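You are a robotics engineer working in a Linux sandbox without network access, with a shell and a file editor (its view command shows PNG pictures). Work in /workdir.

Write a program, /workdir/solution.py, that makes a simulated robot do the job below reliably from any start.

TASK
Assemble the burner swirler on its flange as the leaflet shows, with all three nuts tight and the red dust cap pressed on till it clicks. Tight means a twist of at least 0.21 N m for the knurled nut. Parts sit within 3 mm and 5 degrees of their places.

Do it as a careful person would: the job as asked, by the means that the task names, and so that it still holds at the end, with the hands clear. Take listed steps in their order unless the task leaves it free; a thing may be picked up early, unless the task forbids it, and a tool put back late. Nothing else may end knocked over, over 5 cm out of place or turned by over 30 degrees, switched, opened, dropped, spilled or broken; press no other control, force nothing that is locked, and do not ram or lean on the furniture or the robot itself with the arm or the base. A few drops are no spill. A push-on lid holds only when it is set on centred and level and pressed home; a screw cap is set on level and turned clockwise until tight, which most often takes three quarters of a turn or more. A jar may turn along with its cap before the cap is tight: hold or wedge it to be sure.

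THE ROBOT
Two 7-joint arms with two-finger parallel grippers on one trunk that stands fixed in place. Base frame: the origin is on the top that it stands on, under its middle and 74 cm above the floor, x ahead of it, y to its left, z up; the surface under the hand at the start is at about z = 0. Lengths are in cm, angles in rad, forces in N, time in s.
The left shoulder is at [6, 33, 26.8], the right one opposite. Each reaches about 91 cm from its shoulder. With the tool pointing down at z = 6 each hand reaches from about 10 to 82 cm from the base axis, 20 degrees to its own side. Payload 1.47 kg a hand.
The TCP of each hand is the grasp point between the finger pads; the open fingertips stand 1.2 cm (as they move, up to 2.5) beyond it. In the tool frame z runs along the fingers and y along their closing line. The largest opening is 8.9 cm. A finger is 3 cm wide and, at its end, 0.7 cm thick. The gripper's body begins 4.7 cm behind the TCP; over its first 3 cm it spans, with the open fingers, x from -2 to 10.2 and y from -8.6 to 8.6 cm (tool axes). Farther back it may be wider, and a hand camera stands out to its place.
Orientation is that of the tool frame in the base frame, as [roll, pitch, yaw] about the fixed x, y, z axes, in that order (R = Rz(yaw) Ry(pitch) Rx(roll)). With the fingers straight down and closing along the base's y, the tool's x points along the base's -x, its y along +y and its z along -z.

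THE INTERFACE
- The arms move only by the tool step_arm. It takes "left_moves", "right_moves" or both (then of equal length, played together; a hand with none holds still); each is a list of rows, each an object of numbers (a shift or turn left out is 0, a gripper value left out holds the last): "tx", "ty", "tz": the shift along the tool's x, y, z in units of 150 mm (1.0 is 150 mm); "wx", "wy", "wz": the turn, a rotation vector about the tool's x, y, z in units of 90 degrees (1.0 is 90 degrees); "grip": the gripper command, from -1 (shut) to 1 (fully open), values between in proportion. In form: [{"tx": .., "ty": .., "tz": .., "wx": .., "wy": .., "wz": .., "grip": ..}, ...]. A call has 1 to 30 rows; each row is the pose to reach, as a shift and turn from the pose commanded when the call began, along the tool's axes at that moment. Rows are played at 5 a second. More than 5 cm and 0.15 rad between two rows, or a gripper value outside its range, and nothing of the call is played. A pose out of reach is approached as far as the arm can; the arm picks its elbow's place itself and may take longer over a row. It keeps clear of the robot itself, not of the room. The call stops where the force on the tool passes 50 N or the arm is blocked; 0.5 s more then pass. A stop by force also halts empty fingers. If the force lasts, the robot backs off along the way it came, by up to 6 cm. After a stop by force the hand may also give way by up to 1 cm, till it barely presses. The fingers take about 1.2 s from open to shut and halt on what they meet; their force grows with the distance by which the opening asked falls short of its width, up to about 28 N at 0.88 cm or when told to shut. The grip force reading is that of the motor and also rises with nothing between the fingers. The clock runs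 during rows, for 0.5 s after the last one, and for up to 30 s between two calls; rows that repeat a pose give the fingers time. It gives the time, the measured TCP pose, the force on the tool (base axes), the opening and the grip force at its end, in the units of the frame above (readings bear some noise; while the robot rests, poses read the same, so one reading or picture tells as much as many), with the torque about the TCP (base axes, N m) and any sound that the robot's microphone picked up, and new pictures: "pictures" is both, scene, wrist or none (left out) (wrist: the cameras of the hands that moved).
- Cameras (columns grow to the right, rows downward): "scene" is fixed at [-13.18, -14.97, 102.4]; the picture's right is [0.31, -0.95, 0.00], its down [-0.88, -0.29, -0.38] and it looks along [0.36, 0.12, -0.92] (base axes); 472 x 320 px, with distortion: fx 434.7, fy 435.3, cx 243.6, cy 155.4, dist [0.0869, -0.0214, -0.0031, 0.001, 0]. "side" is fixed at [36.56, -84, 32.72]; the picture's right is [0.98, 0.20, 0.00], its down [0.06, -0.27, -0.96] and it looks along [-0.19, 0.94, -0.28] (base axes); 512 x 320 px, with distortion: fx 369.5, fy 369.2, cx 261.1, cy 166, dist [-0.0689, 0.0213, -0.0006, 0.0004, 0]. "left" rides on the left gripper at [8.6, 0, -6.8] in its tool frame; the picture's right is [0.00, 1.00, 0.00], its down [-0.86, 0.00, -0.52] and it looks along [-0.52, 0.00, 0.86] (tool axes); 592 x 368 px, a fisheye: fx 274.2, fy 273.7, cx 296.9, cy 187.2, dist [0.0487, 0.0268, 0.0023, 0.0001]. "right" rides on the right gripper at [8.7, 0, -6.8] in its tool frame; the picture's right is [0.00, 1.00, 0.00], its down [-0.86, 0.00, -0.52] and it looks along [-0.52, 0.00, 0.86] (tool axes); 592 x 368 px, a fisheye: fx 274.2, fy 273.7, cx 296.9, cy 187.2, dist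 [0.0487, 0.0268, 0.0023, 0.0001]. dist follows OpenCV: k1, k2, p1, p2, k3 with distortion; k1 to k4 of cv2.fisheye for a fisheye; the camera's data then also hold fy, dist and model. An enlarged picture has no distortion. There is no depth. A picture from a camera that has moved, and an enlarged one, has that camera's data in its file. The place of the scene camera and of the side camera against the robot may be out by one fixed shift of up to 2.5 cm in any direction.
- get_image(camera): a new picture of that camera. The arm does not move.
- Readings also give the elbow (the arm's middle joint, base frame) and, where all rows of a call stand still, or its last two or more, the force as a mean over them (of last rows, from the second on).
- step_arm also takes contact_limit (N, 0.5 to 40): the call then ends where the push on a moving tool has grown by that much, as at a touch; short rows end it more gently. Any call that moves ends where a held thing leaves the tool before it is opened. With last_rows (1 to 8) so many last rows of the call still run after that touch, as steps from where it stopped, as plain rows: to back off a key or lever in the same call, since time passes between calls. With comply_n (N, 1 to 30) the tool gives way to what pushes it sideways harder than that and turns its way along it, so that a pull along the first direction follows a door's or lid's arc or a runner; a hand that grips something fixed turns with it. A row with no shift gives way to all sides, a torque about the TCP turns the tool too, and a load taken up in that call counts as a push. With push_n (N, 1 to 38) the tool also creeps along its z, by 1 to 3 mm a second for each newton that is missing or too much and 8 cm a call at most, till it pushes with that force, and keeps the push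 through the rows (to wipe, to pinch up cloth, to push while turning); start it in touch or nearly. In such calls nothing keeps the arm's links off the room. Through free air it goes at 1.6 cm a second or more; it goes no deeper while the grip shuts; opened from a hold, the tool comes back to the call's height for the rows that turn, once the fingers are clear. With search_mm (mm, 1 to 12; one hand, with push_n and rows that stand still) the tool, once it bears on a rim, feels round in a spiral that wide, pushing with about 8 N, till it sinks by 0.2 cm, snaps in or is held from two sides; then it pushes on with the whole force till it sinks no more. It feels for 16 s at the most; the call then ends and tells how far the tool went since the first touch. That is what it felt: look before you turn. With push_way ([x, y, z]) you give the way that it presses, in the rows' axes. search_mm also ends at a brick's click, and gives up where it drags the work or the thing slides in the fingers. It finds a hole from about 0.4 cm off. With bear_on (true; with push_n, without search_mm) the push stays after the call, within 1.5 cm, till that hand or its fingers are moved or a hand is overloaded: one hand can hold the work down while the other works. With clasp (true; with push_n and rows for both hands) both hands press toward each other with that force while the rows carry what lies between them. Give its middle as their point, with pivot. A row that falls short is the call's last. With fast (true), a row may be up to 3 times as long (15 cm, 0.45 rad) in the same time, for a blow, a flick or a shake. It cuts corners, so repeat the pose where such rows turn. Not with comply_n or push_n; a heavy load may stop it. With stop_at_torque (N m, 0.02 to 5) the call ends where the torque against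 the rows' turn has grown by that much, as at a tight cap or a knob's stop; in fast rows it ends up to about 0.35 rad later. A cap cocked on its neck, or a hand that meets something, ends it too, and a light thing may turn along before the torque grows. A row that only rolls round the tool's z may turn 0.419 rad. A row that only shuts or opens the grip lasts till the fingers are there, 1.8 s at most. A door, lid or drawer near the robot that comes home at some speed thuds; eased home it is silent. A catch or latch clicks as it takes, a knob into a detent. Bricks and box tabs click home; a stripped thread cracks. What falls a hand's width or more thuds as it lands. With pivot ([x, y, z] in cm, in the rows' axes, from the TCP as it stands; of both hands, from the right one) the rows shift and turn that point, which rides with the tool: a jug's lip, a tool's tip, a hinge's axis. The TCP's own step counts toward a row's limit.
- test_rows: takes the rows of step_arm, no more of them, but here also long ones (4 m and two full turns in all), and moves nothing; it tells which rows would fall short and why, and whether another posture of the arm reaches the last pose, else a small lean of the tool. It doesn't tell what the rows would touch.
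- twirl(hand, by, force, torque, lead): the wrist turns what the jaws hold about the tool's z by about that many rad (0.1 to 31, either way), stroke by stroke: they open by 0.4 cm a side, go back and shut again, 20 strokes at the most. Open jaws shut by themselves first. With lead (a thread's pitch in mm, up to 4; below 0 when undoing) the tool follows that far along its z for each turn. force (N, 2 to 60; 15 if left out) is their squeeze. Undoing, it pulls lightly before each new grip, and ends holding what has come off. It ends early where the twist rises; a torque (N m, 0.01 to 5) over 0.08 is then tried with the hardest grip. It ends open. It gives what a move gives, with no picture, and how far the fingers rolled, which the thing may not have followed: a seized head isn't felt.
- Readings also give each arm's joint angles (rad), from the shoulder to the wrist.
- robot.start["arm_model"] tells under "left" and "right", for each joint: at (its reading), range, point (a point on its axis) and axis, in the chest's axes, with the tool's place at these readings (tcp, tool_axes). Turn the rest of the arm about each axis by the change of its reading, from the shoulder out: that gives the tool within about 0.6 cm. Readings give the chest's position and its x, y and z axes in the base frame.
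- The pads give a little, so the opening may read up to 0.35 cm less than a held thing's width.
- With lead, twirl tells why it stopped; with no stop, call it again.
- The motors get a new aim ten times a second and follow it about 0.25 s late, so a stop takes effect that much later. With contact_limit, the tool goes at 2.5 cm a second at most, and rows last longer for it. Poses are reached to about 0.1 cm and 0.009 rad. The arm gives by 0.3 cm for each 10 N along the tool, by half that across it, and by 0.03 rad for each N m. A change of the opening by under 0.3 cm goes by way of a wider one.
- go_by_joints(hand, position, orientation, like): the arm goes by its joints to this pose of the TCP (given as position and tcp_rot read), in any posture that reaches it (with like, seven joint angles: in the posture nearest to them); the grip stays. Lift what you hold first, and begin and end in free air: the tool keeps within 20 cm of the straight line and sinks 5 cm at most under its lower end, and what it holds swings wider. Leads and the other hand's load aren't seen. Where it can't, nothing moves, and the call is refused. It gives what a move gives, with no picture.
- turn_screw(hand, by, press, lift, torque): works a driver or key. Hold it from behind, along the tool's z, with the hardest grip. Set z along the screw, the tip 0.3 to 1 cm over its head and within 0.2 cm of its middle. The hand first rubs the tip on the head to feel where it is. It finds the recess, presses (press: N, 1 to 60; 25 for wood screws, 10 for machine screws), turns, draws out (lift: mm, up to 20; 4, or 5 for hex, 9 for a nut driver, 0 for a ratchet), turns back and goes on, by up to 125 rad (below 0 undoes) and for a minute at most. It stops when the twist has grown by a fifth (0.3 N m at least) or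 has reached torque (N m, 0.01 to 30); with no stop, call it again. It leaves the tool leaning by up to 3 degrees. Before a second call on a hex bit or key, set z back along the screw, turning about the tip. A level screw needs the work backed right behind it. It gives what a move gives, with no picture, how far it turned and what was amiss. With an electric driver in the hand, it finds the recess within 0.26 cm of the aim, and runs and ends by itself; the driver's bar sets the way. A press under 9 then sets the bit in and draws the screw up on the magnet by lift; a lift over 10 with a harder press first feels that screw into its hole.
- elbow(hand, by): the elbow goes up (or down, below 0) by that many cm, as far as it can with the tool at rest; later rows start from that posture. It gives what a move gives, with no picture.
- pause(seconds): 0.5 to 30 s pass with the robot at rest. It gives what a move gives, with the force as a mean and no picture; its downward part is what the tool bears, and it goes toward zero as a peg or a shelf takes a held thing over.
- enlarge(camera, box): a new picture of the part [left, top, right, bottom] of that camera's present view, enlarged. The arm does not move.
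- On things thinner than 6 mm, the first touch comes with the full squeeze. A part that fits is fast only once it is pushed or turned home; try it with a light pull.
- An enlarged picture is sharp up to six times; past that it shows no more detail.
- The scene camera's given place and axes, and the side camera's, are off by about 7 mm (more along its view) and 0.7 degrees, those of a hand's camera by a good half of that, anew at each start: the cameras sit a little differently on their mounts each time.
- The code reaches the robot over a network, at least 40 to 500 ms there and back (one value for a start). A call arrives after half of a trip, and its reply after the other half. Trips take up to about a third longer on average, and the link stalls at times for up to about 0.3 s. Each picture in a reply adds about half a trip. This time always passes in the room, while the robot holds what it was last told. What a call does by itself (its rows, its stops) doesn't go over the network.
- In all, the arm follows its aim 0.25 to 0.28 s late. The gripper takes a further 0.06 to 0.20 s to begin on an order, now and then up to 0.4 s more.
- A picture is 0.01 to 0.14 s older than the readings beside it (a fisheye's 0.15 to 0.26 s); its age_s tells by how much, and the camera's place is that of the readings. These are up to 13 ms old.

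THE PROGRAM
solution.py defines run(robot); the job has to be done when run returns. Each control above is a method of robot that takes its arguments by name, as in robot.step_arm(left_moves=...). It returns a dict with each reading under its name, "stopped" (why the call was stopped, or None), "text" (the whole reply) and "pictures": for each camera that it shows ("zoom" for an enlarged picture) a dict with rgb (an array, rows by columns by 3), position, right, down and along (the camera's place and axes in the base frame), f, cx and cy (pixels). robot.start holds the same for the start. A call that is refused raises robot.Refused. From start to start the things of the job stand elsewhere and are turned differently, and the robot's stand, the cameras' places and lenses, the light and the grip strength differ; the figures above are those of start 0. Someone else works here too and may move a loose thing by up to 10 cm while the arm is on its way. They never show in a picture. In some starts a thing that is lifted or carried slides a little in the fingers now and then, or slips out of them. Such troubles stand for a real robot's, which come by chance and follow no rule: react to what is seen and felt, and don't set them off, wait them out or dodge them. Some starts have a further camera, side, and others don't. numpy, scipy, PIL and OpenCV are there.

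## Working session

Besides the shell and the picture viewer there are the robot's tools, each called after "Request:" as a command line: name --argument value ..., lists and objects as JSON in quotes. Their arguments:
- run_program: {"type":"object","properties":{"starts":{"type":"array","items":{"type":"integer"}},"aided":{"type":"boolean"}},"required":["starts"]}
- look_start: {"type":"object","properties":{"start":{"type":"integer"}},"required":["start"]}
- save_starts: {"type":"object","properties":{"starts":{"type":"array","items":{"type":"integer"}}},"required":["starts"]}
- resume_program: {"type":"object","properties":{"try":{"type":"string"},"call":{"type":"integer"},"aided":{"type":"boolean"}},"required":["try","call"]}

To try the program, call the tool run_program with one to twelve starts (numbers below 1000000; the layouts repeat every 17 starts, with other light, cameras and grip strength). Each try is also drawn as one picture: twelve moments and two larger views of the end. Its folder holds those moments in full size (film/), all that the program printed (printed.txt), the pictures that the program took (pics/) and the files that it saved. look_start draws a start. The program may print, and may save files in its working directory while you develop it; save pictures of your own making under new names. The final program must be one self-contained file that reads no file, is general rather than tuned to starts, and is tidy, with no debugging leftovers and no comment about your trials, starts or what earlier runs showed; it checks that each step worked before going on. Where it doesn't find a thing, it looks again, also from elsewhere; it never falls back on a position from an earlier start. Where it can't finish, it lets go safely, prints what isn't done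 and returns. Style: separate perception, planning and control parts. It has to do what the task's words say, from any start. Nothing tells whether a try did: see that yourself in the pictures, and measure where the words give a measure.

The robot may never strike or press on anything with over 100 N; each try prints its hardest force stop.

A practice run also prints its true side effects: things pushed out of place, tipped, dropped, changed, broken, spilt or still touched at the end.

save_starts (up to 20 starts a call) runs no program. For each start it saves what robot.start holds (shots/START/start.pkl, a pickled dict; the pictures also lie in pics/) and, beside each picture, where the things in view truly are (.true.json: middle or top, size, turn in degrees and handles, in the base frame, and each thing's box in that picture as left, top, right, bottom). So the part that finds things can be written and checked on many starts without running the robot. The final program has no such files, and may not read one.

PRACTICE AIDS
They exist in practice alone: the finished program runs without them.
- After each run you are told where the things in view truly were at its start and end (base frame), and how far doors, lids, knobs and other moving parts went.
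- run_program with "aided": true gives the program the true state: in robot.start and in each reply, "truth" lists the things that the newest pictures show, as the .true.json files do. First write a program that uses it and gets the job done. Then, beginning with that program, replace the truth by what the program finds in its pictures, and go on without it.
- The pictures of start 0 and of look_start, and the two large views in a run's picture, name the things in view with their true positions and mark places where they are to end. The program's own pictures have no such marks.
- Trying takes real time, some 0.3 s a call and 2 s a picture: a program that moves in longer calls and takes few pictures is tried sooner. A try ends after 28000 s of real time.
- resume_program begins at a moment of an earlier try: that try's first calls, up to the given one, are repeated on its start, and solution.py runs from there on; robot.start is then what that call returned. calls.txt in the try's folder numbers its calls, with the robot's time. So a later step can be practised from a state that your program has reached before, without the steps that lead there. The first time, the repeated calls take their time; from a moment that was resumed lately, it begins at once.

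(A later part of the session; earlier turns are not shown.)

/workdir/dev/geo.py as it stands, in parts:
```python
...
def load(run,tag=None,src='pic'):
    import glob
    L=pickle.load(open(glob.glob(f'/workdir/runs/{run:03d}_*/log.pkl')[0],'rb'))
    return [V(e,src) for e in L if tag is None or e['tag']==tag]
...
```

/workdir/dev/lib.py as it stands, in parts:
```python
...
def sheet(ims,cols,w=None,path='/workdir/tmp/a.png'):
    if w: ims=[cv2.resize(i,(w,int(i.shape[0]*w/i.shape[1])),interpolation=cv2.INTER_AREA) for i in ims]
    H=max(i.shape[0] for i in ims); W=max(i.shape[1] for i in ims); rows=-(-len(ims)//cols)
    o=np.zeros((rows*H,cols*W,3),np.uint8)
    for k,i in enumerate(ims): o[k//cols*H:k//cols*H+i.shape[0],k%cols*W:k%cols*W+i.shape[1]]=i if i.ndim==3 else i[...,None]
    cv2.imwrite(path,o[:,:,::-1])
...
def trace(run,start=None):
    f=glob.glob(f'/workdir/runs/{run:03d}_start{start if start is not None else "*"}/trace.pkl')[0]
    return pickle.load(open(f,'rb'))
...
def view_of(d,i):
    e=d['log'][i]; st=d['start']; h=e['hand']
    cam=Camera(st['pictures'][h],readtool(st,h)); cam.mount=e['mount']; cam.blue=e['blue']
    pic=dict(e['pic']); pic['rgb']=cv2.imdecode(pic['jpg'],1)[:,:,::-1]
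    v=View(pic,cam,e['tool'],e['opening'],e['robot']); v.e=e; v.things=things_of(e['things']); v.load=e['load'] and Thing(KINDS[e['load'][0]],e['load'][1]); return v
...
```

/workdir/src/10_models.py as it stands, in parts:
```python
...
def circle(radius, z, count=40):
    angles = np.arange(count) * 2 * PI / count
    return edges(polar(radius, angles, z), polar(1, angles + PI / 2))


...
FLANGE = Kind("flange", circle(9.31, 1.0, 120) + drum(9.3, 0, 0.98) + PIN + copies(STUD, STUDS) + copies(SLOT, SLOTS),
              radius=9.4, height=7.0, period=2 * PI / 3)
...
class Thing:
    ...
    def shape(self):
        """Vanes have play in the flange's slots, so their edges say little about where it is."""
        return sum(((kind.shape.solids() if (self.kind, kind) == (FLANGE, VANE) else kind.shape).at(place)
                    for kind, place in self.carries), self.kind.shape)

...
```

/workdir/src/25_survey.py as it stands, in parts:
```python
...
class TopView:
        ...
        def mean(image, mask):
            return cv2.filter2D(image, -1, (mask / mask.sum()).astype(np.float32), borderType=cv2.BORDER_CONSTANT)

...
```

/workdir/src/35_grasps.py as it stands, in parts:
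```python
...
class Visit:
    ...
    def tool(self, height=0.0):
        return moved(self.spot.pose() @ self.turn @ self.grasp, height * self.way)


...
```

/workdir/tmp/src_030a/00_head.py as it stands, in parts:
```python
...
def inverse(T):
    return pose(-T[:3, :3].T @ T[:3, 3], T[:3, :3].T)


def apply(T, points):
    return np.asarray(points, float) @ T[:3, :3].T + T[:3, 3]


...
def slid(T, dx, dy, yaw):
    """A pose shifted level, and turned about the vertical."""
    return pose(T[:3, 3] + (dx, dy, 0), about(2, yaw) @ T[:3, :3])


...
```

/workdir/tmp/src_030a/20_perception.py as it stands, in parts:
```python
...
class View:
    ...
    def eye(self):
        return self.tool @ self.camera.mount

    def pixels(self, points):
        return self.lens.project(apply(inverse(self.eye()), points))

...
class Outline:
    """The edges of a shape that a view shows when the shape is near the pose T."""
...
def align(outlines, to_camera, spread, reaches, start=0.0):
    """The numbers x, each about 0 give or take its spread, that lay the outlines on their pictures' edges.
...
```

View /workdir/tmp/a.png

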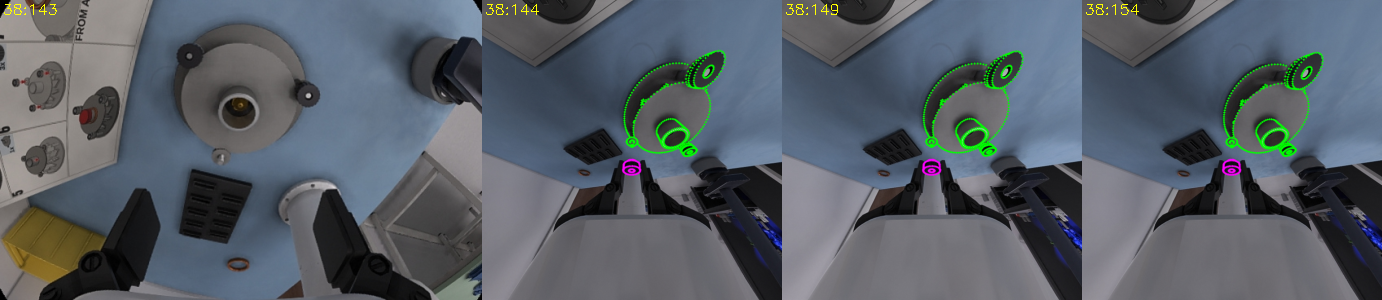

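```bash
cd /workdir; cat > dev/quals.py <<'E'
exec(open('/workdir/dev/lib.py').read())
Q={}
for f in sorted(glob.glob('/workdir/runs/03[01]_*/trace.pkl')):
    d=pickle.load(open(f,'rb')); s=f.split('/')[3]
    for i,e in enumerate(d['log']):
        for by,T0,T,q in e['fits']:
            if by=='sight':
                th=[t for t in e['things'] if np.allclose(t[1],T0)]
                k=(e['by'][1],th[0][0] if th else '?',e['load'] and e['load'][0], 'high' if e['tool'][2,3]>(th[0][1][2,3]+0 if th else 0)+100 else '')
            elif by=='sight_load': k=('load',e['load'] and e['load'][0],'','')
            elif by in('check_seated','take'): k=(by,'','','')
            else: continue
            Q.setdefault(k,[]).append((round(q,2),s[2:3]+':'+s.split('start')[1]+'#%d'%i))
for k,v in sorted(Q.items(),key=str):
    v.sort(); q=np.array([x[0] for x in v]); print(k[:3],len(v),'p5 %.2f med %.2f'%(np.percentile(q,5),np.median(q)),' '.join('%.2f@%s'%x for x in v[:5] if x[0]<0.6))
E
python3 dev/quals.py; cat src/10_models.py | sed -n 1,260p
```

```text
('check_seated', '', '') 469 p5 0.90 med 0.99 0.59@1:53#102
('come_down', 'copper ring', None) 50 p5 0.78 med 0.90 
('come_down', 'cover', None) 50 p5 0.66 med 0.84 0.13@0:42#94
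('come_down', 'dust cap', None) 44 p5 0.90 med 1.00 
('come_down', 'flange', None) 138 p5 0.67 med 0.85 0.44@0:40#139 0.50@0:40#145 0.51@0:40#151
('come_down', 'hub cone', None) 50 p5 0.89 med 0.93 0.00@0:47#82
('come_down', 'nozzle', None) 44 p5 0.97 med 0.99 
('come_down', 'nut', None) 154 p5 0.92 med 0.99 0.00@0:39#127 0.00@0:45#118
('come_down', 'vane holder', None) 445 p5 0.58 med 0.83 0.19@0:37#116 0.20@0:37#98 0.21@0:37#157 0.38@0:37#151 0.39@0:37#86
('come_down', 'vane', None) 8 p5 0.68 med 0.98 
('line_up', 'flange', 'copper ring') 76 p5 0.00 med 0.73 0.00@0:35#130 0.00@0:36#138 0.00@0:36#144 0.00@0:36#150 0.00@0:36#156
('line_up', 'flange', 'cover') 44 p5 0.71 med 0.82 
('line_up', 'flange', 'dust cap') 42 p5 0.63 med 0.77 0.55@1:48#139
('line_up', 'flange', 'hub cone') 44 p5 0.70 med 0.81 
('line_up', 'flange', 'nozzle') 44 p5 0.74 med 0.81 
('line_up', 'flange', 'nut') 148 p5 0.43 med 0.79 0.41@1:38#129 0.41@1:38#184 0.42@1:38#144 0.42@1:38#164 0.42@1:38#169
('line_up', 'flange', 'vane') 422 p5 0.72 med 0.84 
('load', 'copper ring', '') 82 p5 0.50 med 0.88 0.27@0:36#183 0.36@0:42#154 0.41@0:42#153 0.47@0:36#182 0.50@0:36#216
('load', 'cover', '') 114 p5 0.50 med 0.77 0.16@0:39#96 0.17@0:39#97 0.40@0:34#97 0.42@0:34#96 0.49@0:39#96
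('load', 'dust cap', '') 42 p5 0.73 med 0.89 
('load', 'hub cone', '') 45 p5 0.72 med 0.84 
('load', 'nozzle', '') 44 p5 0.83 med 0.93 
('load', 'nut', '') 157 p5 0.64 med 0.89 0.46@1:58#145 0.52@0:41#111 0.58@1:59#125 0.59@1:38#124
('load', 'vane', '') 423 p5 0.79 med 0.93 
('press_cap', 'flange', None) 21 p5 0.73 med 0.82 
('take', '', '') 404 p5 0.62 med 0.82 0.47@0:42#105 0.49@0:36#95 0.49@1:46#99 0.49@1:53#99 0.52@1:48#99


# ======================================================================
# Models: the parts as the leaflet shows them, and the robot's body
# ======================================================================

@dataclass
class Shape:
    """Points on a thing's edges, and the solids that fill it.

    Each edge row holds the point, the edge's direction and, on a curved side that only shows in outline, its normal."""
    edges: np.ndarray = field(default_factory=lambda: np.zeros((0, 3, 3)))
    drums: list = field(default_factory=list)    # (pose of the middle, radius, half height)
    blocks: list = field(default_factory=list)   # (pose of the middle, half sizes)

    @property
    def points(self):
        return self.edges[:, 0]

    def __add__(self, other):
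        return Shape(np.vstack([self.edges, other.edges]), self.drums + other.drums, self.blocks + other.blocks)

    def at(self, T):
        return Shape(self.edges @ T[:3, :3].T + np.outer([1, 0, 0], T[:3, 3]),
                     [(T @ M, r, h) for M, r, h in self.drums], [(T @ M, s) for M, s in self.blocks])

    def near(self, point, reach=12.0):
        """Its solids that come within reach of a point."""
        return Shape(drums=[solid for solid in self.drums if Shape(drums=[solid]).distance(point) < reach],
                     blocks=[solid for solid in self.blocks if Shape(blocks=[solid]).distance(point) < reach])

    def corners(self):
        """Some points that span it."""
        return self.points[~self.edges[:, 2].any(1)][::3]

    def solids(self):
        return Shape(drums=self.drums, blocks=self.blocks)

    def distance(self, points):
        """How far each point is from the solids; below 0 inside."""
        best = np.full(points.shape[:-1], 99.0)
        gaps = [np.abs(apply(inverse(M), points)) - half for M, half in self.blocks]
        for M, radius, half in self.drums:
            p = apply(inverse(M), points)
            gaps.append(np.stack([np.hypot(p[..., 0], p[..., 1]) - radius, np.abs(p[..., 2]) - half], -1))
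        for gap in gaps:
            best = np.minimum(best, np.linalg.norm(np.maximum(gap, 0), axis=-1) + np.minimum(gap.max(-1), 0))
        return best

    def hides(self, points, eye, skin=0.02):
        """Whether a solid lies between each point and the eye."""
        hidden = np.zeros(len(points), bool)
        solids = [(M, half - skin, 0) for M, half in self.blocks]
        solids += [(M, np.array([r, r, h]) - skin, r - skin) for M, r, h in self.drums]
        for M, half, radius in solids:
            p = apply(inverse(M), points)
            ray = apply(inverse(M), eye) - p + 1e-9
            a, b = (-half - p) / ray, (half - p) / ray
            enter, leave = np.minimum(a, b).max(1), np.maximum(a, b).min(1)
            if radius:
                square = (ray[:, :2] ** 2).sum(1)
                middle = -(p[:, :2] * ray[:, :2]).sum(1) / square
                chord = np.sqrt(np.maximum(middle ** 2 - ((p[:, :2] ** 2).sum(1) - radius ** 2) / square, 0))
                enter, leave = np.maximum(enter, middle - chord), np.minimum(leave, middle + chord)
            hidden |= (leave > enter) & (leave > 0) & (enter < 1)
        return hidden


def edges(points, directions, normals=0.0):
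    return Shape(np.stack(np.broadcast_arrays(points, directions, normals), -2).reshape(-1, 3, 3))


def circle(radius, z, count=40):
    angles = np.arange(count) * 2 * PI / count
    return edges(polar(radius, angles, z), polar(1, angles + PI / 2))


def line(a, b, spacing=0.3):
    a, b = np.array(a, float), np.array(b, float)
    count = max(3, int(np.linalg.norm(b - a) / spacing))
    return edges(a + (b - a) * (np.arange(count)[:, None] + 0.5) / count, unit(b - a))


FACETS = 36


def side(lower, upper):
    """The curved side between two circles, each given as (radius, z)."""
    meridian = line((lower[0], 0, lower[1]), (upper[0], 0, upper[1]), 0.25)
    meridian.edges[:, 2] = np.cross([0, 1, 0], meridian.edges[:, 1])
    return copies(meridian, around(0.0, 0, FACETS, 0.0))


def oblong(length, width, z, spacing=0.3):
    corners = [(sx * length / 2, sy * width / 2, z) for sx, sy in ((1, 1), (-1, 1), (-1, -1), (1, -1))]
    return sum((line(corners[i - 1], corners[i], spacing) for i in range(4)), Shape())


def drum(radius, bottom, top):
    return Shape(drums=[(standing(0, 0, (bottom + top) / 2), radius, (top - bottom) / 2)])


def block(length, width, bottom, top):
    return Shape(blocks=[(standing(0, 0, (bottom + top) / 2), np.array([length, width, top - bottom]) / 2)])


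def board(foot, ridge, height, width):
    """A thin board that leans from x = foot on the table to x = ridge."""
    T = pose((foot, 0, 0), about(1, np.arctan2(ridge - foot, height)))
    return block(0.4, width, 0, np.hypot(ridge - foot, height)).at(T)


def copies(shape, places):
    return sum((shape.at(T) for T in places), Shape())


@dataclass(eq=False)
class Kind:
    name: str
    shape: Shape
    radius: float           # of its outline on the table
    height: float
    width: float = 0.0      # between the pads
    waist: tuple = None     # the heights between which it is that wide
    tips: float = 0.0       # the fingertips' height over its foot when it is held
    play: float = 1.6       # how much wider than that the fingers open round it
    entry: float = 0.0      # how far over its place on the flange it starts to go in or on
    period: float = 0.0     # the turn that leaves it looking the same; 0 if it is round
    reversible: bool = False    # whether it is the same upside down
    oblong: tuple = None    # the sides of its outline on the table, unless that is round
    hole: float = 0.0       # the radius within which the table shows through it
    colour: str = None      # tells the small parts apart

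    def size(self):
        """How far it reaches from its middle."""
        return np.linalg.norm(self.shape.points - self.height / 2 * UP, axis=1).max()

    def width_along(self, line):
        """How far apart the pads stand when they close on it along a line of its frame."""
        if self is VANE:
            return (3.2, 0.5, 4.0)[np.abs(line).argmax()]
        return self.height if abs(line[2]) > 0.7 else self.width

    def core(self):
        """Points between the pads wherever these have a hold on it."""
        sides = (np.linspace(-1.5, 1.5, 7), (-0.2, 0.2)) if self is VANE else (0, 0)
        return np.stack(np.meshgrid(*sides, np.linspace(*self.waist, 9)), -1).reshape(-1, 3)

    def footprint(self, points):
        """How far points of the table are from where it stands; below 0 under it."""
        if self.oblong:
            return (np.abs(points[..., :2]) - np.array(self.oblong) / 2).max(-1)
        radius = np.linalg.norm(points[..., :2], axis=-1)
        return np.where(radius < self.hole, 0.1, radius - self.radius)


def around(radius, first, count, z, turn=0.0):
    angles = np.radians(first) + np.arange(count) * 2 * PI / count
    return [standing(*polar(radius, a, z), a + np.radians(turn)) for a in angles]


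SLOTS = around(5.2, 20, 9, 1.0, turn=40)
STUDS = around(8.0, 90, 3, 0.0)
POCKETS = [standing(x, 3.6 * (i - (n - 1) / 2), 1.2) for x, n in ((2.7, 5), (-2.7, 4)) for i in range(n)]

STUD = circle(0.3, 7.0, 16) + circle(0.6, 4.88, 20) + drum(0.4, 4.88, 6.85) + drum(0.6, 1.0, 4.88)
PIN = circle(0.655, 2.0, 24) + circle(0.78, 1.78, 24) + drum(0.78, 1.0, 1.78)
SLOT = oblong(3.85, 1.17, 0.62, 0.5) + oblong(3.38, 0.68, 0.48, 0.5) + block(3.8, 1.1, 0, 0.45)
FLANGE = Kind("flange", circle(9.31, 1.0, 120) + drum(9.3, 0, 0.98) + PIN + copies(STUD, STUDS) + copies(SLOT, SLOTS),
              radius=9.4, height=7.0, period=2 * PI / 3)
RACK = Kind("vane holder", oblong(11, 17.5, 1.2, 0.6) + block(11, 17.5, 0, 1.2) + copies(block(3.8, 1.1, 0, 0.8), POCKETS),
            radius=10.3, height=5.2, period=2 * PI, oblong=(11, 17.5))
VANE_END = (line((1.53, -0.17, 4), (1.53, 0.17, 4), 0.04) + line((1.6, -0.17, 3.92), (1.6, 0.17, 3.92), 0.08)
            + line((1.57, -0.17, 0), (1.57, 0.17, 0), 0.03)
            + line((-1.5, 0.24, 4), (1.5, 0.24, 4), 0.4) + line((-1.5, 0.25, 0), (1.5, 0.25, 0), 0.4)
            + line((1.58, 0.24, 0.2), (1.58, 0.24, 3.8), 0.4) + line((1.58, -0.24, 0.2), (1.58, -0.24, 3.8), 0.4))
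VANE = Kind("vane", VANE_END + VANE_END.at(standing(0, 0, 0, PI)) + block(3.08, 0.48, 0, 4.0),
            radius=1.6, height=4.0, width=0.5, waist=(0, 4.0), tips=2.0, play=1.0, entry=0.6, period=PI, reversible=True,
            colour="grey")
CONE = Kind("hub cone", circle(1.7, 0) + circle(0.85, 0, 24) + circle(1.7, 1.65) + circle(1.3, 3.15) + circle(0.85, 3.15)
            + side((1.7, 0), (1.7, 1.65)) + side((1.7, 1.65), (1.3, 3.15))
            + drum(1.7, 0, 1.65) + drum(1.45, 1.65, 2.5) + drum(1.3, 2.5, 3.15),
            radius=1.7, height=3.2, width=3.4, waist=(0, 1.65), tips=0.3, play=1.0, entry=1.0, colour="grey")
NOZZLE = Kind("nozzle", circle(0.65, 0, 24) + circle(1.0, 1.2) + circle(1.0, 2.35) + circle(0.3, 3.2, 16)
              + circle(0.13, 3.2, 12) + side((0.65, 0), (0.65, 1.2)) + side((1.0, 1.2), (1.0, 2.35))
              + side((0.87, 2.42), (0.3, 3.2)) + drum(0.65, 0, 1.2) + drum(1.0, 1.2, 2.35) + drum(0.5, 2.35, 2.9),
              radius=1.0, height=3.2, width=2.0, waist=(1.2, 2.35), tips=1.4, play=1.2, entry=1.15, colour="brass")
LUG = circle(1.3, 0.6, 24) + circle(0.48, 0.6, 20) + drum(1.3, 0, 0.6)
COVER = Kind("cover", circle(7.1, 0.4, 90) + drum(7.1, 0, 0.4) + circle(2.17, 3.95) + circle(1.8, 3.95)
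             + circle(2.17, 0.4) + side((2.17, 0.4), (2.17, 3.95)) + drum(2.17, 0.4, 3.95) + copies(LUG, STUDS),
             radius=7.1, height=3.95, width=4.34, waist=(0.6, 3.95), tips=1.2, entry=2.0, period=2 * PI / 3, hole=2.2)
NUT = Kind("nut", circle(0.85, 0, 24) + circle(0.48, 0, 16) + circle(1.36, 0.55) + circle(1.36, 1.6) + circle(0.46, 1.6, 24)
           + side((0.85, 0), (0.85, 0.55)) + side((1.36, 0.55), (1.36, 1.6)) + drum(0.85, 0, 0.55) + drum(1.36, 0.55, 1.6),
           radius=1.36, height=1.6, width=2.72, waist=(0.55, 1.6), tips=0.45, entry=0.55, colour="black")
RING = Kind("copper ring", circle(2.78, 0, 48) + circle(2.78, 0.9, 48) + circle(2.3, 0, 48) + circle(2.3, 0.9, 48)
            + side((2.78, 0), (2.78, 0.9)) + copies(block(0.43, 1.0, 0, 0.9), around(2.515, 0, 16, 0.0)),
            radius=2.78, height=0.9, width=5.56, waist=(0, 0.9), tips=0.2, entry=3.5, hole=2.2, reversible=True, colour="copper")
CAP = Kind("dust cap", circle(2.58, 0, 48) + circle(2.23, 0, 48) + circle(2.56, 1.52, 48) + side((2.58, 0), (2.58, 1.5))
           + drum(2.56, 0, 1.52),
           radius=2.58, height=1.62, width=5.16, waist=(0, 1.5), tips=0.3, entry=1.1, colour="red")
LEAFLET = Kind("leaflet", board(-9.65, 4.5, 26.5, 42) + board(9.65, 4.5, 26.5, 42),
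               radius=23.2, height=26.5, oblong=(19.3, 42))
ARM_FOOT = Kind("arm's foot", drum(6.0, 0, 32), radius=6.3, height=32)
POLE_FOOT = Kind("pole's foot", drum(5.0, 0, 13), radius=5.0, height=13)

# The leaflet's steps: each part with the places of its foot in the flange's frame.
STEPS = {VANE: SLOTS, CONE: [standing(0, 0, 1.0)], NOZZLE: [standing(0, 0, 3.0)], COVER: [standing(0, 0, 4.95)],
         NUT: [raised(T, 6.45) for T in STUDS], RING: [standing(0, 0, 5.4)], CAP: [standing(0, 0, 7.8)]}
# What stands on the table at the start, and how many of each.
KIT = [(FLANGE, 1), (COVER, 1), (RACK, 1), (CAP, 1), (RING, 1), (NOZZLE, 1), (CONE, 1), (NUT, 3)]


@dataclass(eq=False)
class Thing:
    """Something in the room, and the parts (kind, place in its frame) that it carries."""
    kind: Kind
    T: np.ndarray
    carries: list = field(default_factory=list)

    def shape(self):
        """Vanes have play in the flange's slots, so their edges say little about where it is."""
        return sum(((kind.shape.solids() if (self.kind, kind) == (FLANGE, VANE) else kind.shape).at(place)
                    for kind, place in self.carries), self.kind.shape)

    def solid(self):
        return self.shape().at(self.T)

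    def middle(self):
        return apply(self.T, self.kind.height / 2 * UP)


@dataclass(eq=False)
class Spot:
    """Where a part stands or is to stand: a place in a thing's frame. A loose part is its own thing."""
    thing: Thing
    place: np.ndarray = field(default_factory=pose)

    def pose(self):
        return self.thing.T @ self.place


@dataclass
class Room:
    """The table, what stands in the way on it and round it, and the things of the job."""
    table: np.ndarray = None          # the pose of a corner of its top
    size: np.ndarray = None
    fixtures: Shape = field(default_factory=Shape)
    clutter: np.ndarray = None        # the distance to whatever else is on the table, on a 1 cm grid
    things: list = field(default_factory=list)
    awkward: list = field(default_factory=list)   # places from which the part at hand could not be taken properly

    CLUTTER_HEIGHT = 14.0
    THINGS_HEIGHT = 8.0

    def distance(self, points):
        """How far each point is from all that is not part of the job, less what that may be off by."""
        best = self.fixtures.distance(points)
        if self.clutter is not None:
            p = np.moveaxis(apply(inverse(self.table), points), -1, 0)
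            gap = ndimage.map_coordinates(self.clutter, p[:2], order=1, mode="nearest")
```

```bash
cd /workdir; cat > tmp/t1.py <<'E'
exec(open('/workdir/dev/lib.py').read())
ims=[]
for s,i in((38,144),(58,126)):
    d=trace(31,s); v=view_of(d,i); by,T0,T,q=v.e['fits'][-1]; th=[t for t in v.things if t.kind is FLANGE][0]
    o=Outline(v,th.shape(),T); tc=inverse(v.eye())
    x,(hits,)=align([o],lambda x,_:tc@slid(T,*x),(0.3,0.3,0.05),(5,4))
    print(v.rgb.shape,v.lens.focal,q,hits.mean(),len(hits),v.tool[:3,3])
    P=apply(T,o.points); px=v.pixels(P); lo=(px.min(0)-20).astype(int).clip(0); hi=(px.max(0)+20).astype(int)
    im=cv2.resize(v.rgb.astype(np.uint8)[lo[1]:hi[1],lo[0]:hi[0]],None,fx=2.5,fy=2.5)
    for p,h in zip(px,hits): cv2.circle(im,tuple(((p-lo+0.5)*2.5-.5).astype(int)),2,(0,255,0) if h else (255,0,0),-1)
    ims.append(im)
sheet(ims,2)
E
python3 tmp/t1.py
```

```text
(592, 592, 3) [138. 138.] 0.42424242424242425 0.40641711229946526 561 [26.76 25.92 14.47]
(592, 592, 3) [138. 138.] 0.49209486166007904 0.48214285714285715 504 [20.48 10.36 14.42]
```

View /workdir/tmp/a.png

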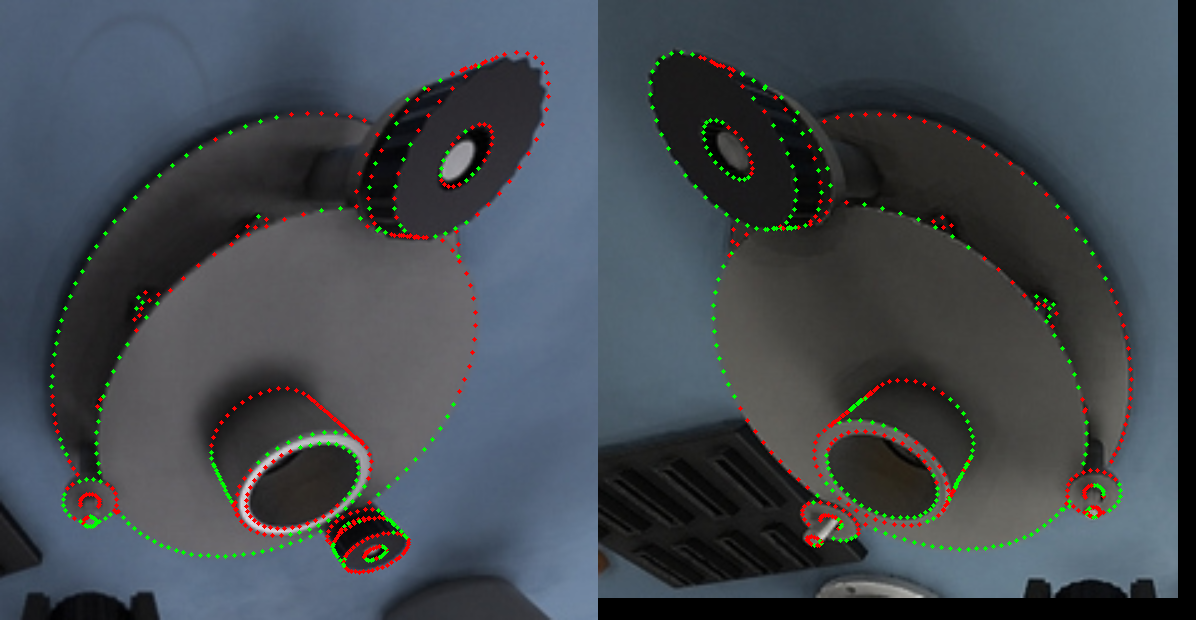

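```bash
cd /workdir; cat > tmp/t2.py <<'E'
exec(open('/workdir/dev/lib.py').read())
R=[]
for f in sorted(glob.glob('/workdir/runs/03[01]_*/trace.pkl')):
    d=pickle.load(open(f,'rb'))
    for i,e in enumerate(d['log']):
        if e['pic'].get('model')=='fisheye': continue
        for by,T0,T,q in e['fits']:
            if by in('sight','sight_load','take','check_seated') and q>0.3: R.append((e['pic']['f'],q,by))
for lo,hi in((0,150),(150,200),(200,250),(250,300),(300,350),(350,450),(450,600),(600,900),(900,9999)):
    print(lo,hi,' | '.join('%s n%d p5 %.2f med %.2f'%(b,len(q),np.percentile(q,5),np.median(q)) for b in('sight','sight_load','take') for q in [[r[1] for r in R if lo<=r[0]<hi and r[2]==b]] if q))
E
python3 tmp/t2.py; grep -n "FAILED\|==\|EXAM" runs/031_start54/trace.txt | cut -c1-190 | tail -42
```

```text
0 150 sight n20 p5 0.41 med 0.44 | sight_load n21 p5 0.52 med 0.65
150 200 sight n3 p5 0.54 med 0.58 | sight_load n3 p5 0.59 med 0.68
200 250 
250 300 sight n62 p5 0.61 med 0.72 | sight_load n21 p5 0.68 med 0.81
300 350 sight n294 p5 0.61 med 0.76 | sight_load n212 p5 0.60 med 0.79 | take n24 p5 0.49 med 0.56
350 450 sight n315 p5 0.65 med 0.80 | sight_load n174 p5 0.76 med 0.88
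450 600 sight n108 p5 0.75 med 0.86 | sight_load n78 p5 0.83 med 0.91
600 900 sight n649 p5 0.74 med 0.89 | sight_load n385 p5 0.84 med 0.94 | take n30 p5 0.75 med 0.79
900 9999 sight n352 p5 0.83 med 0.98 | sight_load n10 p5 0.82 med 0.88 | take n350 p5 0.70 med 0.85
11: 182.0 == vane: left at [37.75 34.06  1.2 ] lean 0 pitch 0 heading -148 cost 0.7 call 104
28: 222.1 == vane: left at [35.76 37.06  1.2 ] lean 0 pitch 0 heading -148 cost 1.1 call 133
43: 257.3 == vane: left at [33.86 40.12  1.2 ] lean 0 pitch 0 heading 32 cost 1.5 call 158
51: 276.1 FAILED-RAISED the vane is gone from the fingers or its place ['__init__', 'check_load', 'swing', 'follow_route']
53: 314.1   EXAMINED vane #[50, 51, 52, 53] near [35.29 13.88  3.  ] q=0.63 at [32.55 11.61  2.31] lean 61 truth [29.4 10.8  3. ] 0
54: 350.1   EXAMINED vane #[54, 55, 56, 57] near [45.6 17.1  2. ] q=0.53 at [47.6  16.21  1.74] lean 55 truth [40.1 18.8  0.9] 96
55: 384.4   EXAMINED vane #[58, 59, 60, 61] near [46.3 20.6  2. ] q=0.55 at [46.18 17.9   2.92] lean 61 truth [40.1 18.8  0.9] 96
56: 418.8   EXAMINED vane #[62, 63, 64, 65] near [41.4 15.7  8.4] q=0.44 at [41.57 14.73 10.57] lean 40 truth [35.3 17.4  3. ] 0
57: 455.1   EXAMINED vane #[66, 67, 68, 69] near [44.9 13.6  1.2] q=0.44 at [46.59 10.92  0.79] lean 87 truth [40.1 18.8  0.9] 96
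58: 525.1   EXAMINED vane #[78, 79, 80, 81] near [44.9  8.7  1.2] q=0.55 at [46.51  8.98  0.61] lean 87 truth [40.1 18.8  0.9] 96
59: 559.8   EXAMINED vane #[82, 83, 84, 85] near [40.7 20.6  0.4] q=0.98 at [40.14 18.8   0.87] lean 84 truth [40.1 18.8  0.9] 96
61: 559.8 == vane NONE
62: 559.8 == regrasp vane: right at [41.29 17.18  0.68] lean 84 pitch 18 heading 34 w 4.0 cost 0.9 call 306
69: 610.0 FAILED-RAISED the right hand finds no place to set the vane down ['plan_set_down', 'set_down', 'stand_aside', 'fetch']
70: 614.0 FAILED-RAISED the right hand cannot bring the vane to its place ['put', 'fit_one', 'assemble', 'run']
71: 614.0 FAILED-RAISED the right hand finds no place to set the vane down ['plan_set_down', 'set_down', 'stand_aside', 'recover']
72: 614.0 FAILED-RAISED the right hand cannot bring the vane to its place ['put', 'fit_one', 'assemble', 'run']
73: 614.0 FAILED-RAISED the right hand finds no place to set the vane down ['plan_set_down', 'set_down', 'stand_aside', 'recover']
74: 614.0 FAILED-RAISED the right hand cannot bring the vane to its place ['put', 'fit_one', 'assemble', 'run']
75: 614.0 FAILED-RAISED the right hand finds no place to set the vane down ['plan_set_down', 'set_down', 'stand_aside', 'recover']
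76: 614.0 FAILED-RAISED the right hand cannot bring the vane to its place ['put', 'fit_one', 'assemble', 'run']
77: 614.0 FAILED-RAISED the right hand finds no place to set the vane down ['plan_set_down', 'set_down', 'stand_aside', 'recover']
78: 614.0 FAILED-RAISED the right hand cannot bring the vane to its place ['put', 'fit_one', 'assemble', 'run']
79: 614.0 FAILED-RAISED the right hand finds no place to set the vane down ['plan_set_down', 'set_down', 'stand_aside', 'recover']
80: 614.0 FAILED-RAISED the right hand cannot bring the vane to its place ['put', 'fit_one', 'assemble', 'run']
81: 614.0 FAILED-RAISED the right hand finds no place to set the vane down ['plan_set_down', 'set_down', 'stand_aside', 'recover']
82: 614.0 FAILED-RAISED a vane could not be fitted (the right hand finds no place to set the vane down) ['fit_one', 'assemble', 'run', 'run']
83: 614.0 FAILED-RAISED the right hand finds no place to set the vane down ['plan_set_down', 'set_down', 'clear_hands', 'run']
```

```bash
cd /workdir; cat src/35_grasps.py src/37_regrasps.py
```

```text
# ======================================================================
# Planning: which hand holds a part, and how
# ======================================================================

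TILTS = np.radians([0, 12, 20, 28, 36])
RELEASE = 0.8           # how much wider than a part the fingers open to let it go
OVER_FLANGE = 11.5      # the height of a part's foot when it is brought over the flange


@dataclass
class Visit:
    """How a hand comes down to a spot: the tool's pose on the part, turned; and the posture rise cm back along way."""
    hand: "Hand"
    spot: Spot
    turn: np.ndarray
    grasp: np.ndarray
    rise: float
    way: np.ndarray
    q: np.ndarray
    cost: float

    def tool(self, height=0.0):
        return moved(self.spot.pose() @ self.turn @ self.grasp, height * self.way)


def turns_of(kind):
    """The turns about its axis after which a part is as it was."""
    return [standing(0, 0, 0, yaw) for yaw in np.arange(0, 2 * PI - 0.01, kind.period or PI / 8)]


def grasp_of(kind, tilt=0.0):
    """The tool's pose in a part's frame. A tilted finger holds a low part near its lower corner."""
    R, slope = pointing_down(0, tilt), abs(np.sin(tilt)) + 1e-9
    offset = np.clip(1.55 - (kind.tips - 0.2) / slope, 0, 1.0)
    tip = max(kind.tips, 0.2 + (1.55 - offset) * slope) * UP + np.sign(tilt) * offset * R[:, 0]
    return pose(tip - fingertips(kind.width) * R[:, 2], R)


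def way_up(closing):
    """The steepest direction in which fingers that close along a line slide off a part."""
    return unit(UP - closing[2] * closing)


def ways_off(T):
    """The directions in which open fingers at T may leave a loose part: as steeply as can be, or back along the tool."""
    steepest = way_up(T[:3, 1])
    return [way for way in [steepest] + [-T[:3, 2]] * int(steepest @ -T[:3, 2] < 0.98) if way[2] > 0.65]


def plan_visit(hand, planner, spot, turns, grasp, rise, roll=0.0, loose=False):
    """The cheapest way to come down to a spot with the grasp, turned by one of turns; None if there is none.

    loose: the part lies free, so that the hand need not come straight down."""
    options = []
    for turn in turns:
        T = spot.pose() @ turn @ grasp
        for order, way in enumerate(ways_off(T) if loose else [UP]):
            reach = T[2, 2] < -0.25 and planner.reach([moved(T, rise * share * way) for share in (1, 0.5, 0.2, 0)], hand.joints(), roll)
            if reach:
                own, other = (apart(T, pose(each.arm.shoulder)) for each in (hand, hand.other()))
                cost = reach.cost + 0.5 * order + 0.01 * own + 0.3 * np.clip(30 - other, 0, 7)
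                options.append(Visit(hand, spot, turn, grasp, rise, way, reach.q, cost))
    return cheapest(options)


def plan_pick(hand, kind, spots, grasp):
    return cheapest(plan_visit(hand, hand.planner(kind.width + kind.play, touched=hand.rig.room.at(spot)), spot,
                               turns_of(kind), grasp, kind.height - kind.tips + 5, loose=spot.thing.kind is kind)
                    for spot in spots)


def plan_put(hand, load, spots):
    """load: the part, with its pose in the tool's frame."""
    opening = load.kind.width_along(load.T[1, :3]) + RELEASE
    return cheapest(plan_visit(hand, hand.planner(opening, load, [spot.thing]), spot, turns_of(load.kind),
                               inverse(load.T), OVER_FLANGE - spot.pose()[2, 3]) for spot in spots)


def plan_transfer(hands, kind, sources, seats):
    """The visit to one of sources from which a part is most safely brought to one of seats. Tilting costs extra."""
    best, lowest = None, np.inf
    sides = np.arange(4) * PI / 6 if kind is COVER else [0.0]
    for tilt in sorted({*TILTS, *-TILTS}, key=abs):
        for hand in hands:
            extra = 14 * abs(tilt) + 0.5 * hand.resting
            for side in sides:
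                grasp = standing(0, 0, 0, side) @ grasp_of(kind, tilt)
                pick = extra < lowest and plan_pick(hand, kind, sources, grasp)
                put = pick and extra + pick.cost < lowest and plan_put(hand, Thing(kind, inverse(grasp)), seats)
                if put and extra + pick.cost + put.cost < lowest:
                    best, lowest = pick, extra + pick.cost + put.cost
    return best


def plan_strokes(hands, spot):
    """The visit to a nut in the middle of a stroke, and how far the hand can roll from there either way."""
    grasp = grasp_of(NUT)
    for roll in (1.64, 1.2, 0.8, 0.4):
        visits = []
        for hand in hands:
            planner = hand.planner(NUT.width + RELEASE, touched=[spot.thing])
            sweeps = [(turn, np.array([spot.pose() @ turn @ standing(0, 0, 0, yaw) @ grasp for yaw in span(roll, roll / 12)]))
                      for turn in turns_of(NUT)]
            turns = [turn for turn, sweep in sweeps if planner.hand_clearance(sweep[:, :3, :3], sweep[:, :3, 3]).min() > 1.2]
            visit = plan_visit(hand, planner, spot, turns, grasp, 6.15, roll)
            if visit and visit.cost < (5 if roll > 0.5 else np.inf):
                visits.append(visit)
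        if visits:
            return min(visits, key=lambda visit: visit.cost + 0.5 * abs(visit.q[6]) + 0.5 * visit.hand.resting), roll
    raise NoWay("no hand can turn a nut on that stud")


def plan_press(hands, spot):
    """The visit that brings the shut fingertips down on the middle of the cap."""
    grasp = pose((0, 0, CAP.height + fingertips(0)), pointing_down(0))
    visits = [plan_visit(hand, hand.planner(0.0, touched=[spot.thing]), spot, turns_of(CAP), grasp, 5.0) for hand in hands]
    if not any(visits):
        raise NoWay("no hand can press on the cap")
    return min(filter(None, visits), key=lambda visit: visit.cost + 0.5 * visit.hand.resting)


# ======================================================================
# Planning: taking a part up as it lies and setting it down, so that it can be taken properly
# ======================================================================

PITCHES = np.radians(np.arange(-35, 71, 7.5))   # the tilts of the tool that keep the hand off the table


def closing_lines(kind, T):
    """The directions in a part's frame along which the fingers can close on it."""
    if kind is VANE:
        return [*np.eye(3), *-np.eye(3)]
    return [*polar(1, np.arctan2(T[2, 1], T[2, 0]) + np.arange(16) * PI / 8)] + [UP, -UP] * (kind is not COVER)


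def grasps_on(kind, T, line, pitch):
    """Poses of the tool, in its frame, that close along a line on a part at T; and how far within the pads they hold it."""
    width, closing = kind.width_along(line), T[:3, :3] @ line
    way = way_up(closing)
    level = np.cross(way, closing)
    R = np.stack([level, closing, -way], 1) @ about(1, pitch)
    tips = apply(T, kind.height / 2 * UP) + np.array([a * level + h * way for a in span(2.7, 0.3) for h in span(2.4, 0.3)])
    lowest = 0.08 + 1.5 * abs(R[2, 0]) + (width + kind.play + 1.4) / 2 * abs(closing[2])
    tips = np.unique((tips + np.maximum(lowest - tips[:, 2:], 0) / way[2] * way).round(3), axis=0)
    x, _, z = np.moveaxis((apply(T, kind.core()) - tips[:, None]) @ R, -1, 0)
    bites = np.min([1.5 - np.abs(x), -z, z + 3.5], 0).max(1)
    firm = bites > (0.22 if kind is VANE else 0.4)
    return np.array([inverse(T) @ pose(tip - fingertips(width) * R[:, 2], R) for tip in tips[firm]]), bites[firm]


def rests(kind, line):
    """The poses in which a part can be let go on the table with a closing line level, each with its angle off upright."""
    first = UP if abs(line[2]) < 0.7 else np.array([1.0, 0, 0])
    rights_itself = kind in (CONE, NUT, CAP)
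    found = []
    for angle in np.radians([0] if kind is COVER else [0, 90, 180, 270] + [15, -15] * rights_itself):
        R = about(1, angle) @ np.array([np.cross(first, line), -line, first])
        off = min(lean_of(R), PI - lean_of(R)) if kind.reversible else lean_of(R)
        found.append((off, pose((*-R[:2, 2] * kind.height / 2, -(kind.shape.points @ R[2]).min()), R)))
    return sorted(found, key=lambda rest: rest[0])


def pitch_of(T):
    return np.arctan2(T[..., 2, 0], -T[..., 2, 2])


def strain(pitch):
    """The cost of working with the tool tilted."""
    return 2.5 * (pitch - 0.2) ** 2


def shortfall(tools, opening):
    """How far the table keeps the hand from coming down to each of a stack of tool poses."""
    balls, pitch = hand_balls(opening), pitch_of(tools)
    heights = tools[..., 2, 3:] + tools[..., 2, :3] @ balls[:, :3].T - balls[:, 3] - 0.3 * (balls[:, 3] > 1)
    return np.where((pitch > PITCHES[0] - 0.1) & (pitch < PITCHES[-1] + 0.1), np.maximum(0.08 - heights.min(-1), 0), 9)


def free_places(hand, kind):
    """Points of the table with room all round, at which a hand works with ease; the best first."""
    rig, room = hand.rig, hand.rig.room
    cells = apply(room.table, [(x, y, 0) for x in np.arange(9, room.size[0] - 8, 3.0) for y in np.arange(9, room.size[1] - 8, 3.0)])
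    gaps = np.min([room.distance(cells) - 4]
                  + [thing.kind.footprint(apply(inverse(thing.T), cells)) - 2 * (thing.kind.height > 3.5) for thing in room.things]
                  + [foot.kind.footprint(cells - foot.T[:3, 3]) - 9 for foot in rig.feet], 0) - kind.size()
    for place in room.awkward:
        gaps[np.linalg.norm((cells - place)[:, :2], axis=1) < 7] = 0
    cost = (np.abs(np.linalg.norm((cells - hand.arm.shoulder)[:, :2], axis=1) - 42) / 6 - np.minimum(gaps, 9)
            + np.maximum(15 - cells[:, 0], 0) / 2)
    return cells[gaps > 1.5][np.argsort(cost[gaps > 1.5])]


def plan_laying(hand, load, rest):
    """The visit that sets a part down on a free place in the pose rest; one that lies can be stood up from there."""
    kind, grasp = load.kind, inverse(load.T)
    planner = hand.planner(kind.width_along(grasp[:3, 1]) + RELEASE, load)
    places = np.array([standing(x, y, 0, yaw) @ rest for x, y, _ in free_places(hand, kind)[:60] for yaw in np.arange(12) * PI / 6])
    if not len(places):
        return None
    tools = places @ grasp
    clearance = np.minimum(planner.hand_clearance(tools[:, :3, :3], tools[:, :3, 3]), planner.AMPLE)
    visits = []
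    for T in places[np.argsort(-clearance, kind="stable")[:(clearance > 1).sum()][:240]]:
        visit = plan_visit(hand, planner, Spot(Thing(kind, T)), [pose()], grasp, kind.size() + 6)
        if visit and abs(T[2, 2]) < 0.5:
            stand_up = pose(T[:3, 3] * [1, 1, 0] + 3.5 * UP, pointing_down(np.arctan2(T[1, 2], T[0, 2]), PITCHES[1]))
            after = hand.planner(5.0).reach([stand_up], hand.joints())
            visit.cost += after.cost if after and after.clearance > 2 else np.inf
        if visit and np.isfinite(visit.cost):
            visits.append(visit)
        if len(visits) > 11:
            break
    return cheapest(visits)


def plan_set_down(hand, load):
    """The visit that sets a held part down on the table as near to upright as its hold allows."""
    kind, grasp = load.kind, inverse(load.T)
    line = grasp[:3, 1]
    line = np.eye(3)[np.abs(line).argmax()] * np.sign(line) if kind is VANE or abs(line[2]) > 0.7 else unit(line * [1, 1, 0])
    for off, rest in rests(kind, line):
        gap = shortfall(rest @ grasp, kind.width_along(line) + RELEASE)
        if gap < 0.3 + 0.4 * (off > 1) and (visit := plan_laying(hand, load, raised(rest, gap))):
            return visit
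    raise NoWay(f"the {hand.name} hand finds no place to set the {kind.name} down")


def holds_for_regrasp(hand, kind, spot):
    """For each way to close on a part and to set it down after: (cost, grasp, rest, how far the part stands up between the fingers)."""
    T = spot.pose()
    for line in closing_lines(kind, T):
        way, width = way_up(T[:3, :3] @ line), kind.width_along(line)
        planner = hand.planner(width + kind.play, touched=hand.rig.room.at(spot))
        for pitch in PITCHES if way[2] > 0.65 else ():
            grasps, bites = grasps_on(kind, T, line, pitch)
            if not len(grasps):
                continue
            tools = T @ grasps
            clearance = np.max([np.min([planner.hand_clearance(tools[:, :3, :3], tools[:, :3, 3] + h * off) for h in (0, 1, 2.5)], 0)
                                for off in ways_off(tools[0])], 0)
            costs = 1.5 / bites + np.maximum(planner.AMPLE - clearance, 0) ** 2 + strain(pitch)
            for off, rest in rests(kind, line):
                gaps = shortfall(rest @ grasps, width + RELEASE)
                usable = np.flatnonzero((clearance > 0.3) & (gaps < 0.01 + 0.45 * (off > 1)))
                if len(usable):
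                    best = usable[(costs + 8 * gaps)[usable].argmin()]
                    corners = apply(tools[best], [(x, 0, fingertips(width)) for x in (-1.5, 1.5)])
                    yield (16 * off + costs[best] + 8 * gaps[best] + strain(pitch_of(rest @ grasps[best])), grasps[best],
                           raised(rest, gaps[best]), (apply(T, kind.shape.points) @ way).max() - (corners @ way).min())


def plan_regrasp(hands, kind, spot):
    """The visit that takes a part up so that it can be set down nearest to upright; None if there is none."""
    holds = sorted(((*hold, hand) for hand in hands for hold in holds_for_regrasp(hand, kind, spot)), key=lambda hold: hold[0])
    best, lowest, layings = None, np.inf, {}
    for cost, grasp, rest, depth, hand in holds:
        if cost + 1 > lowest:
            break
        planner = hand.planner(kind.width_along(grasp[:3, 1]) + kind.play, touched=hand.rig.room.at(spot))
        pick = plan_visit(hand, planner, spot, [pose()], grasp, depth + 5, loose=True)
        if pick and cost + pick.cost < lowest:
            alike = (hand, round(lean_of(rest) / 0.2), round(pitch_of(rest @ grasp) / 0.13))
            if alike not in layings:
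                layings[alike] = plan_laying(hand, Thing(kind, inverse(grasp)), rest)
            if layings[alike] and cost + pick.cost + layings[alike].cost < lowest:
                best, lowest = pick, cost + pick.cost + layings[alike].cost
    return best
```

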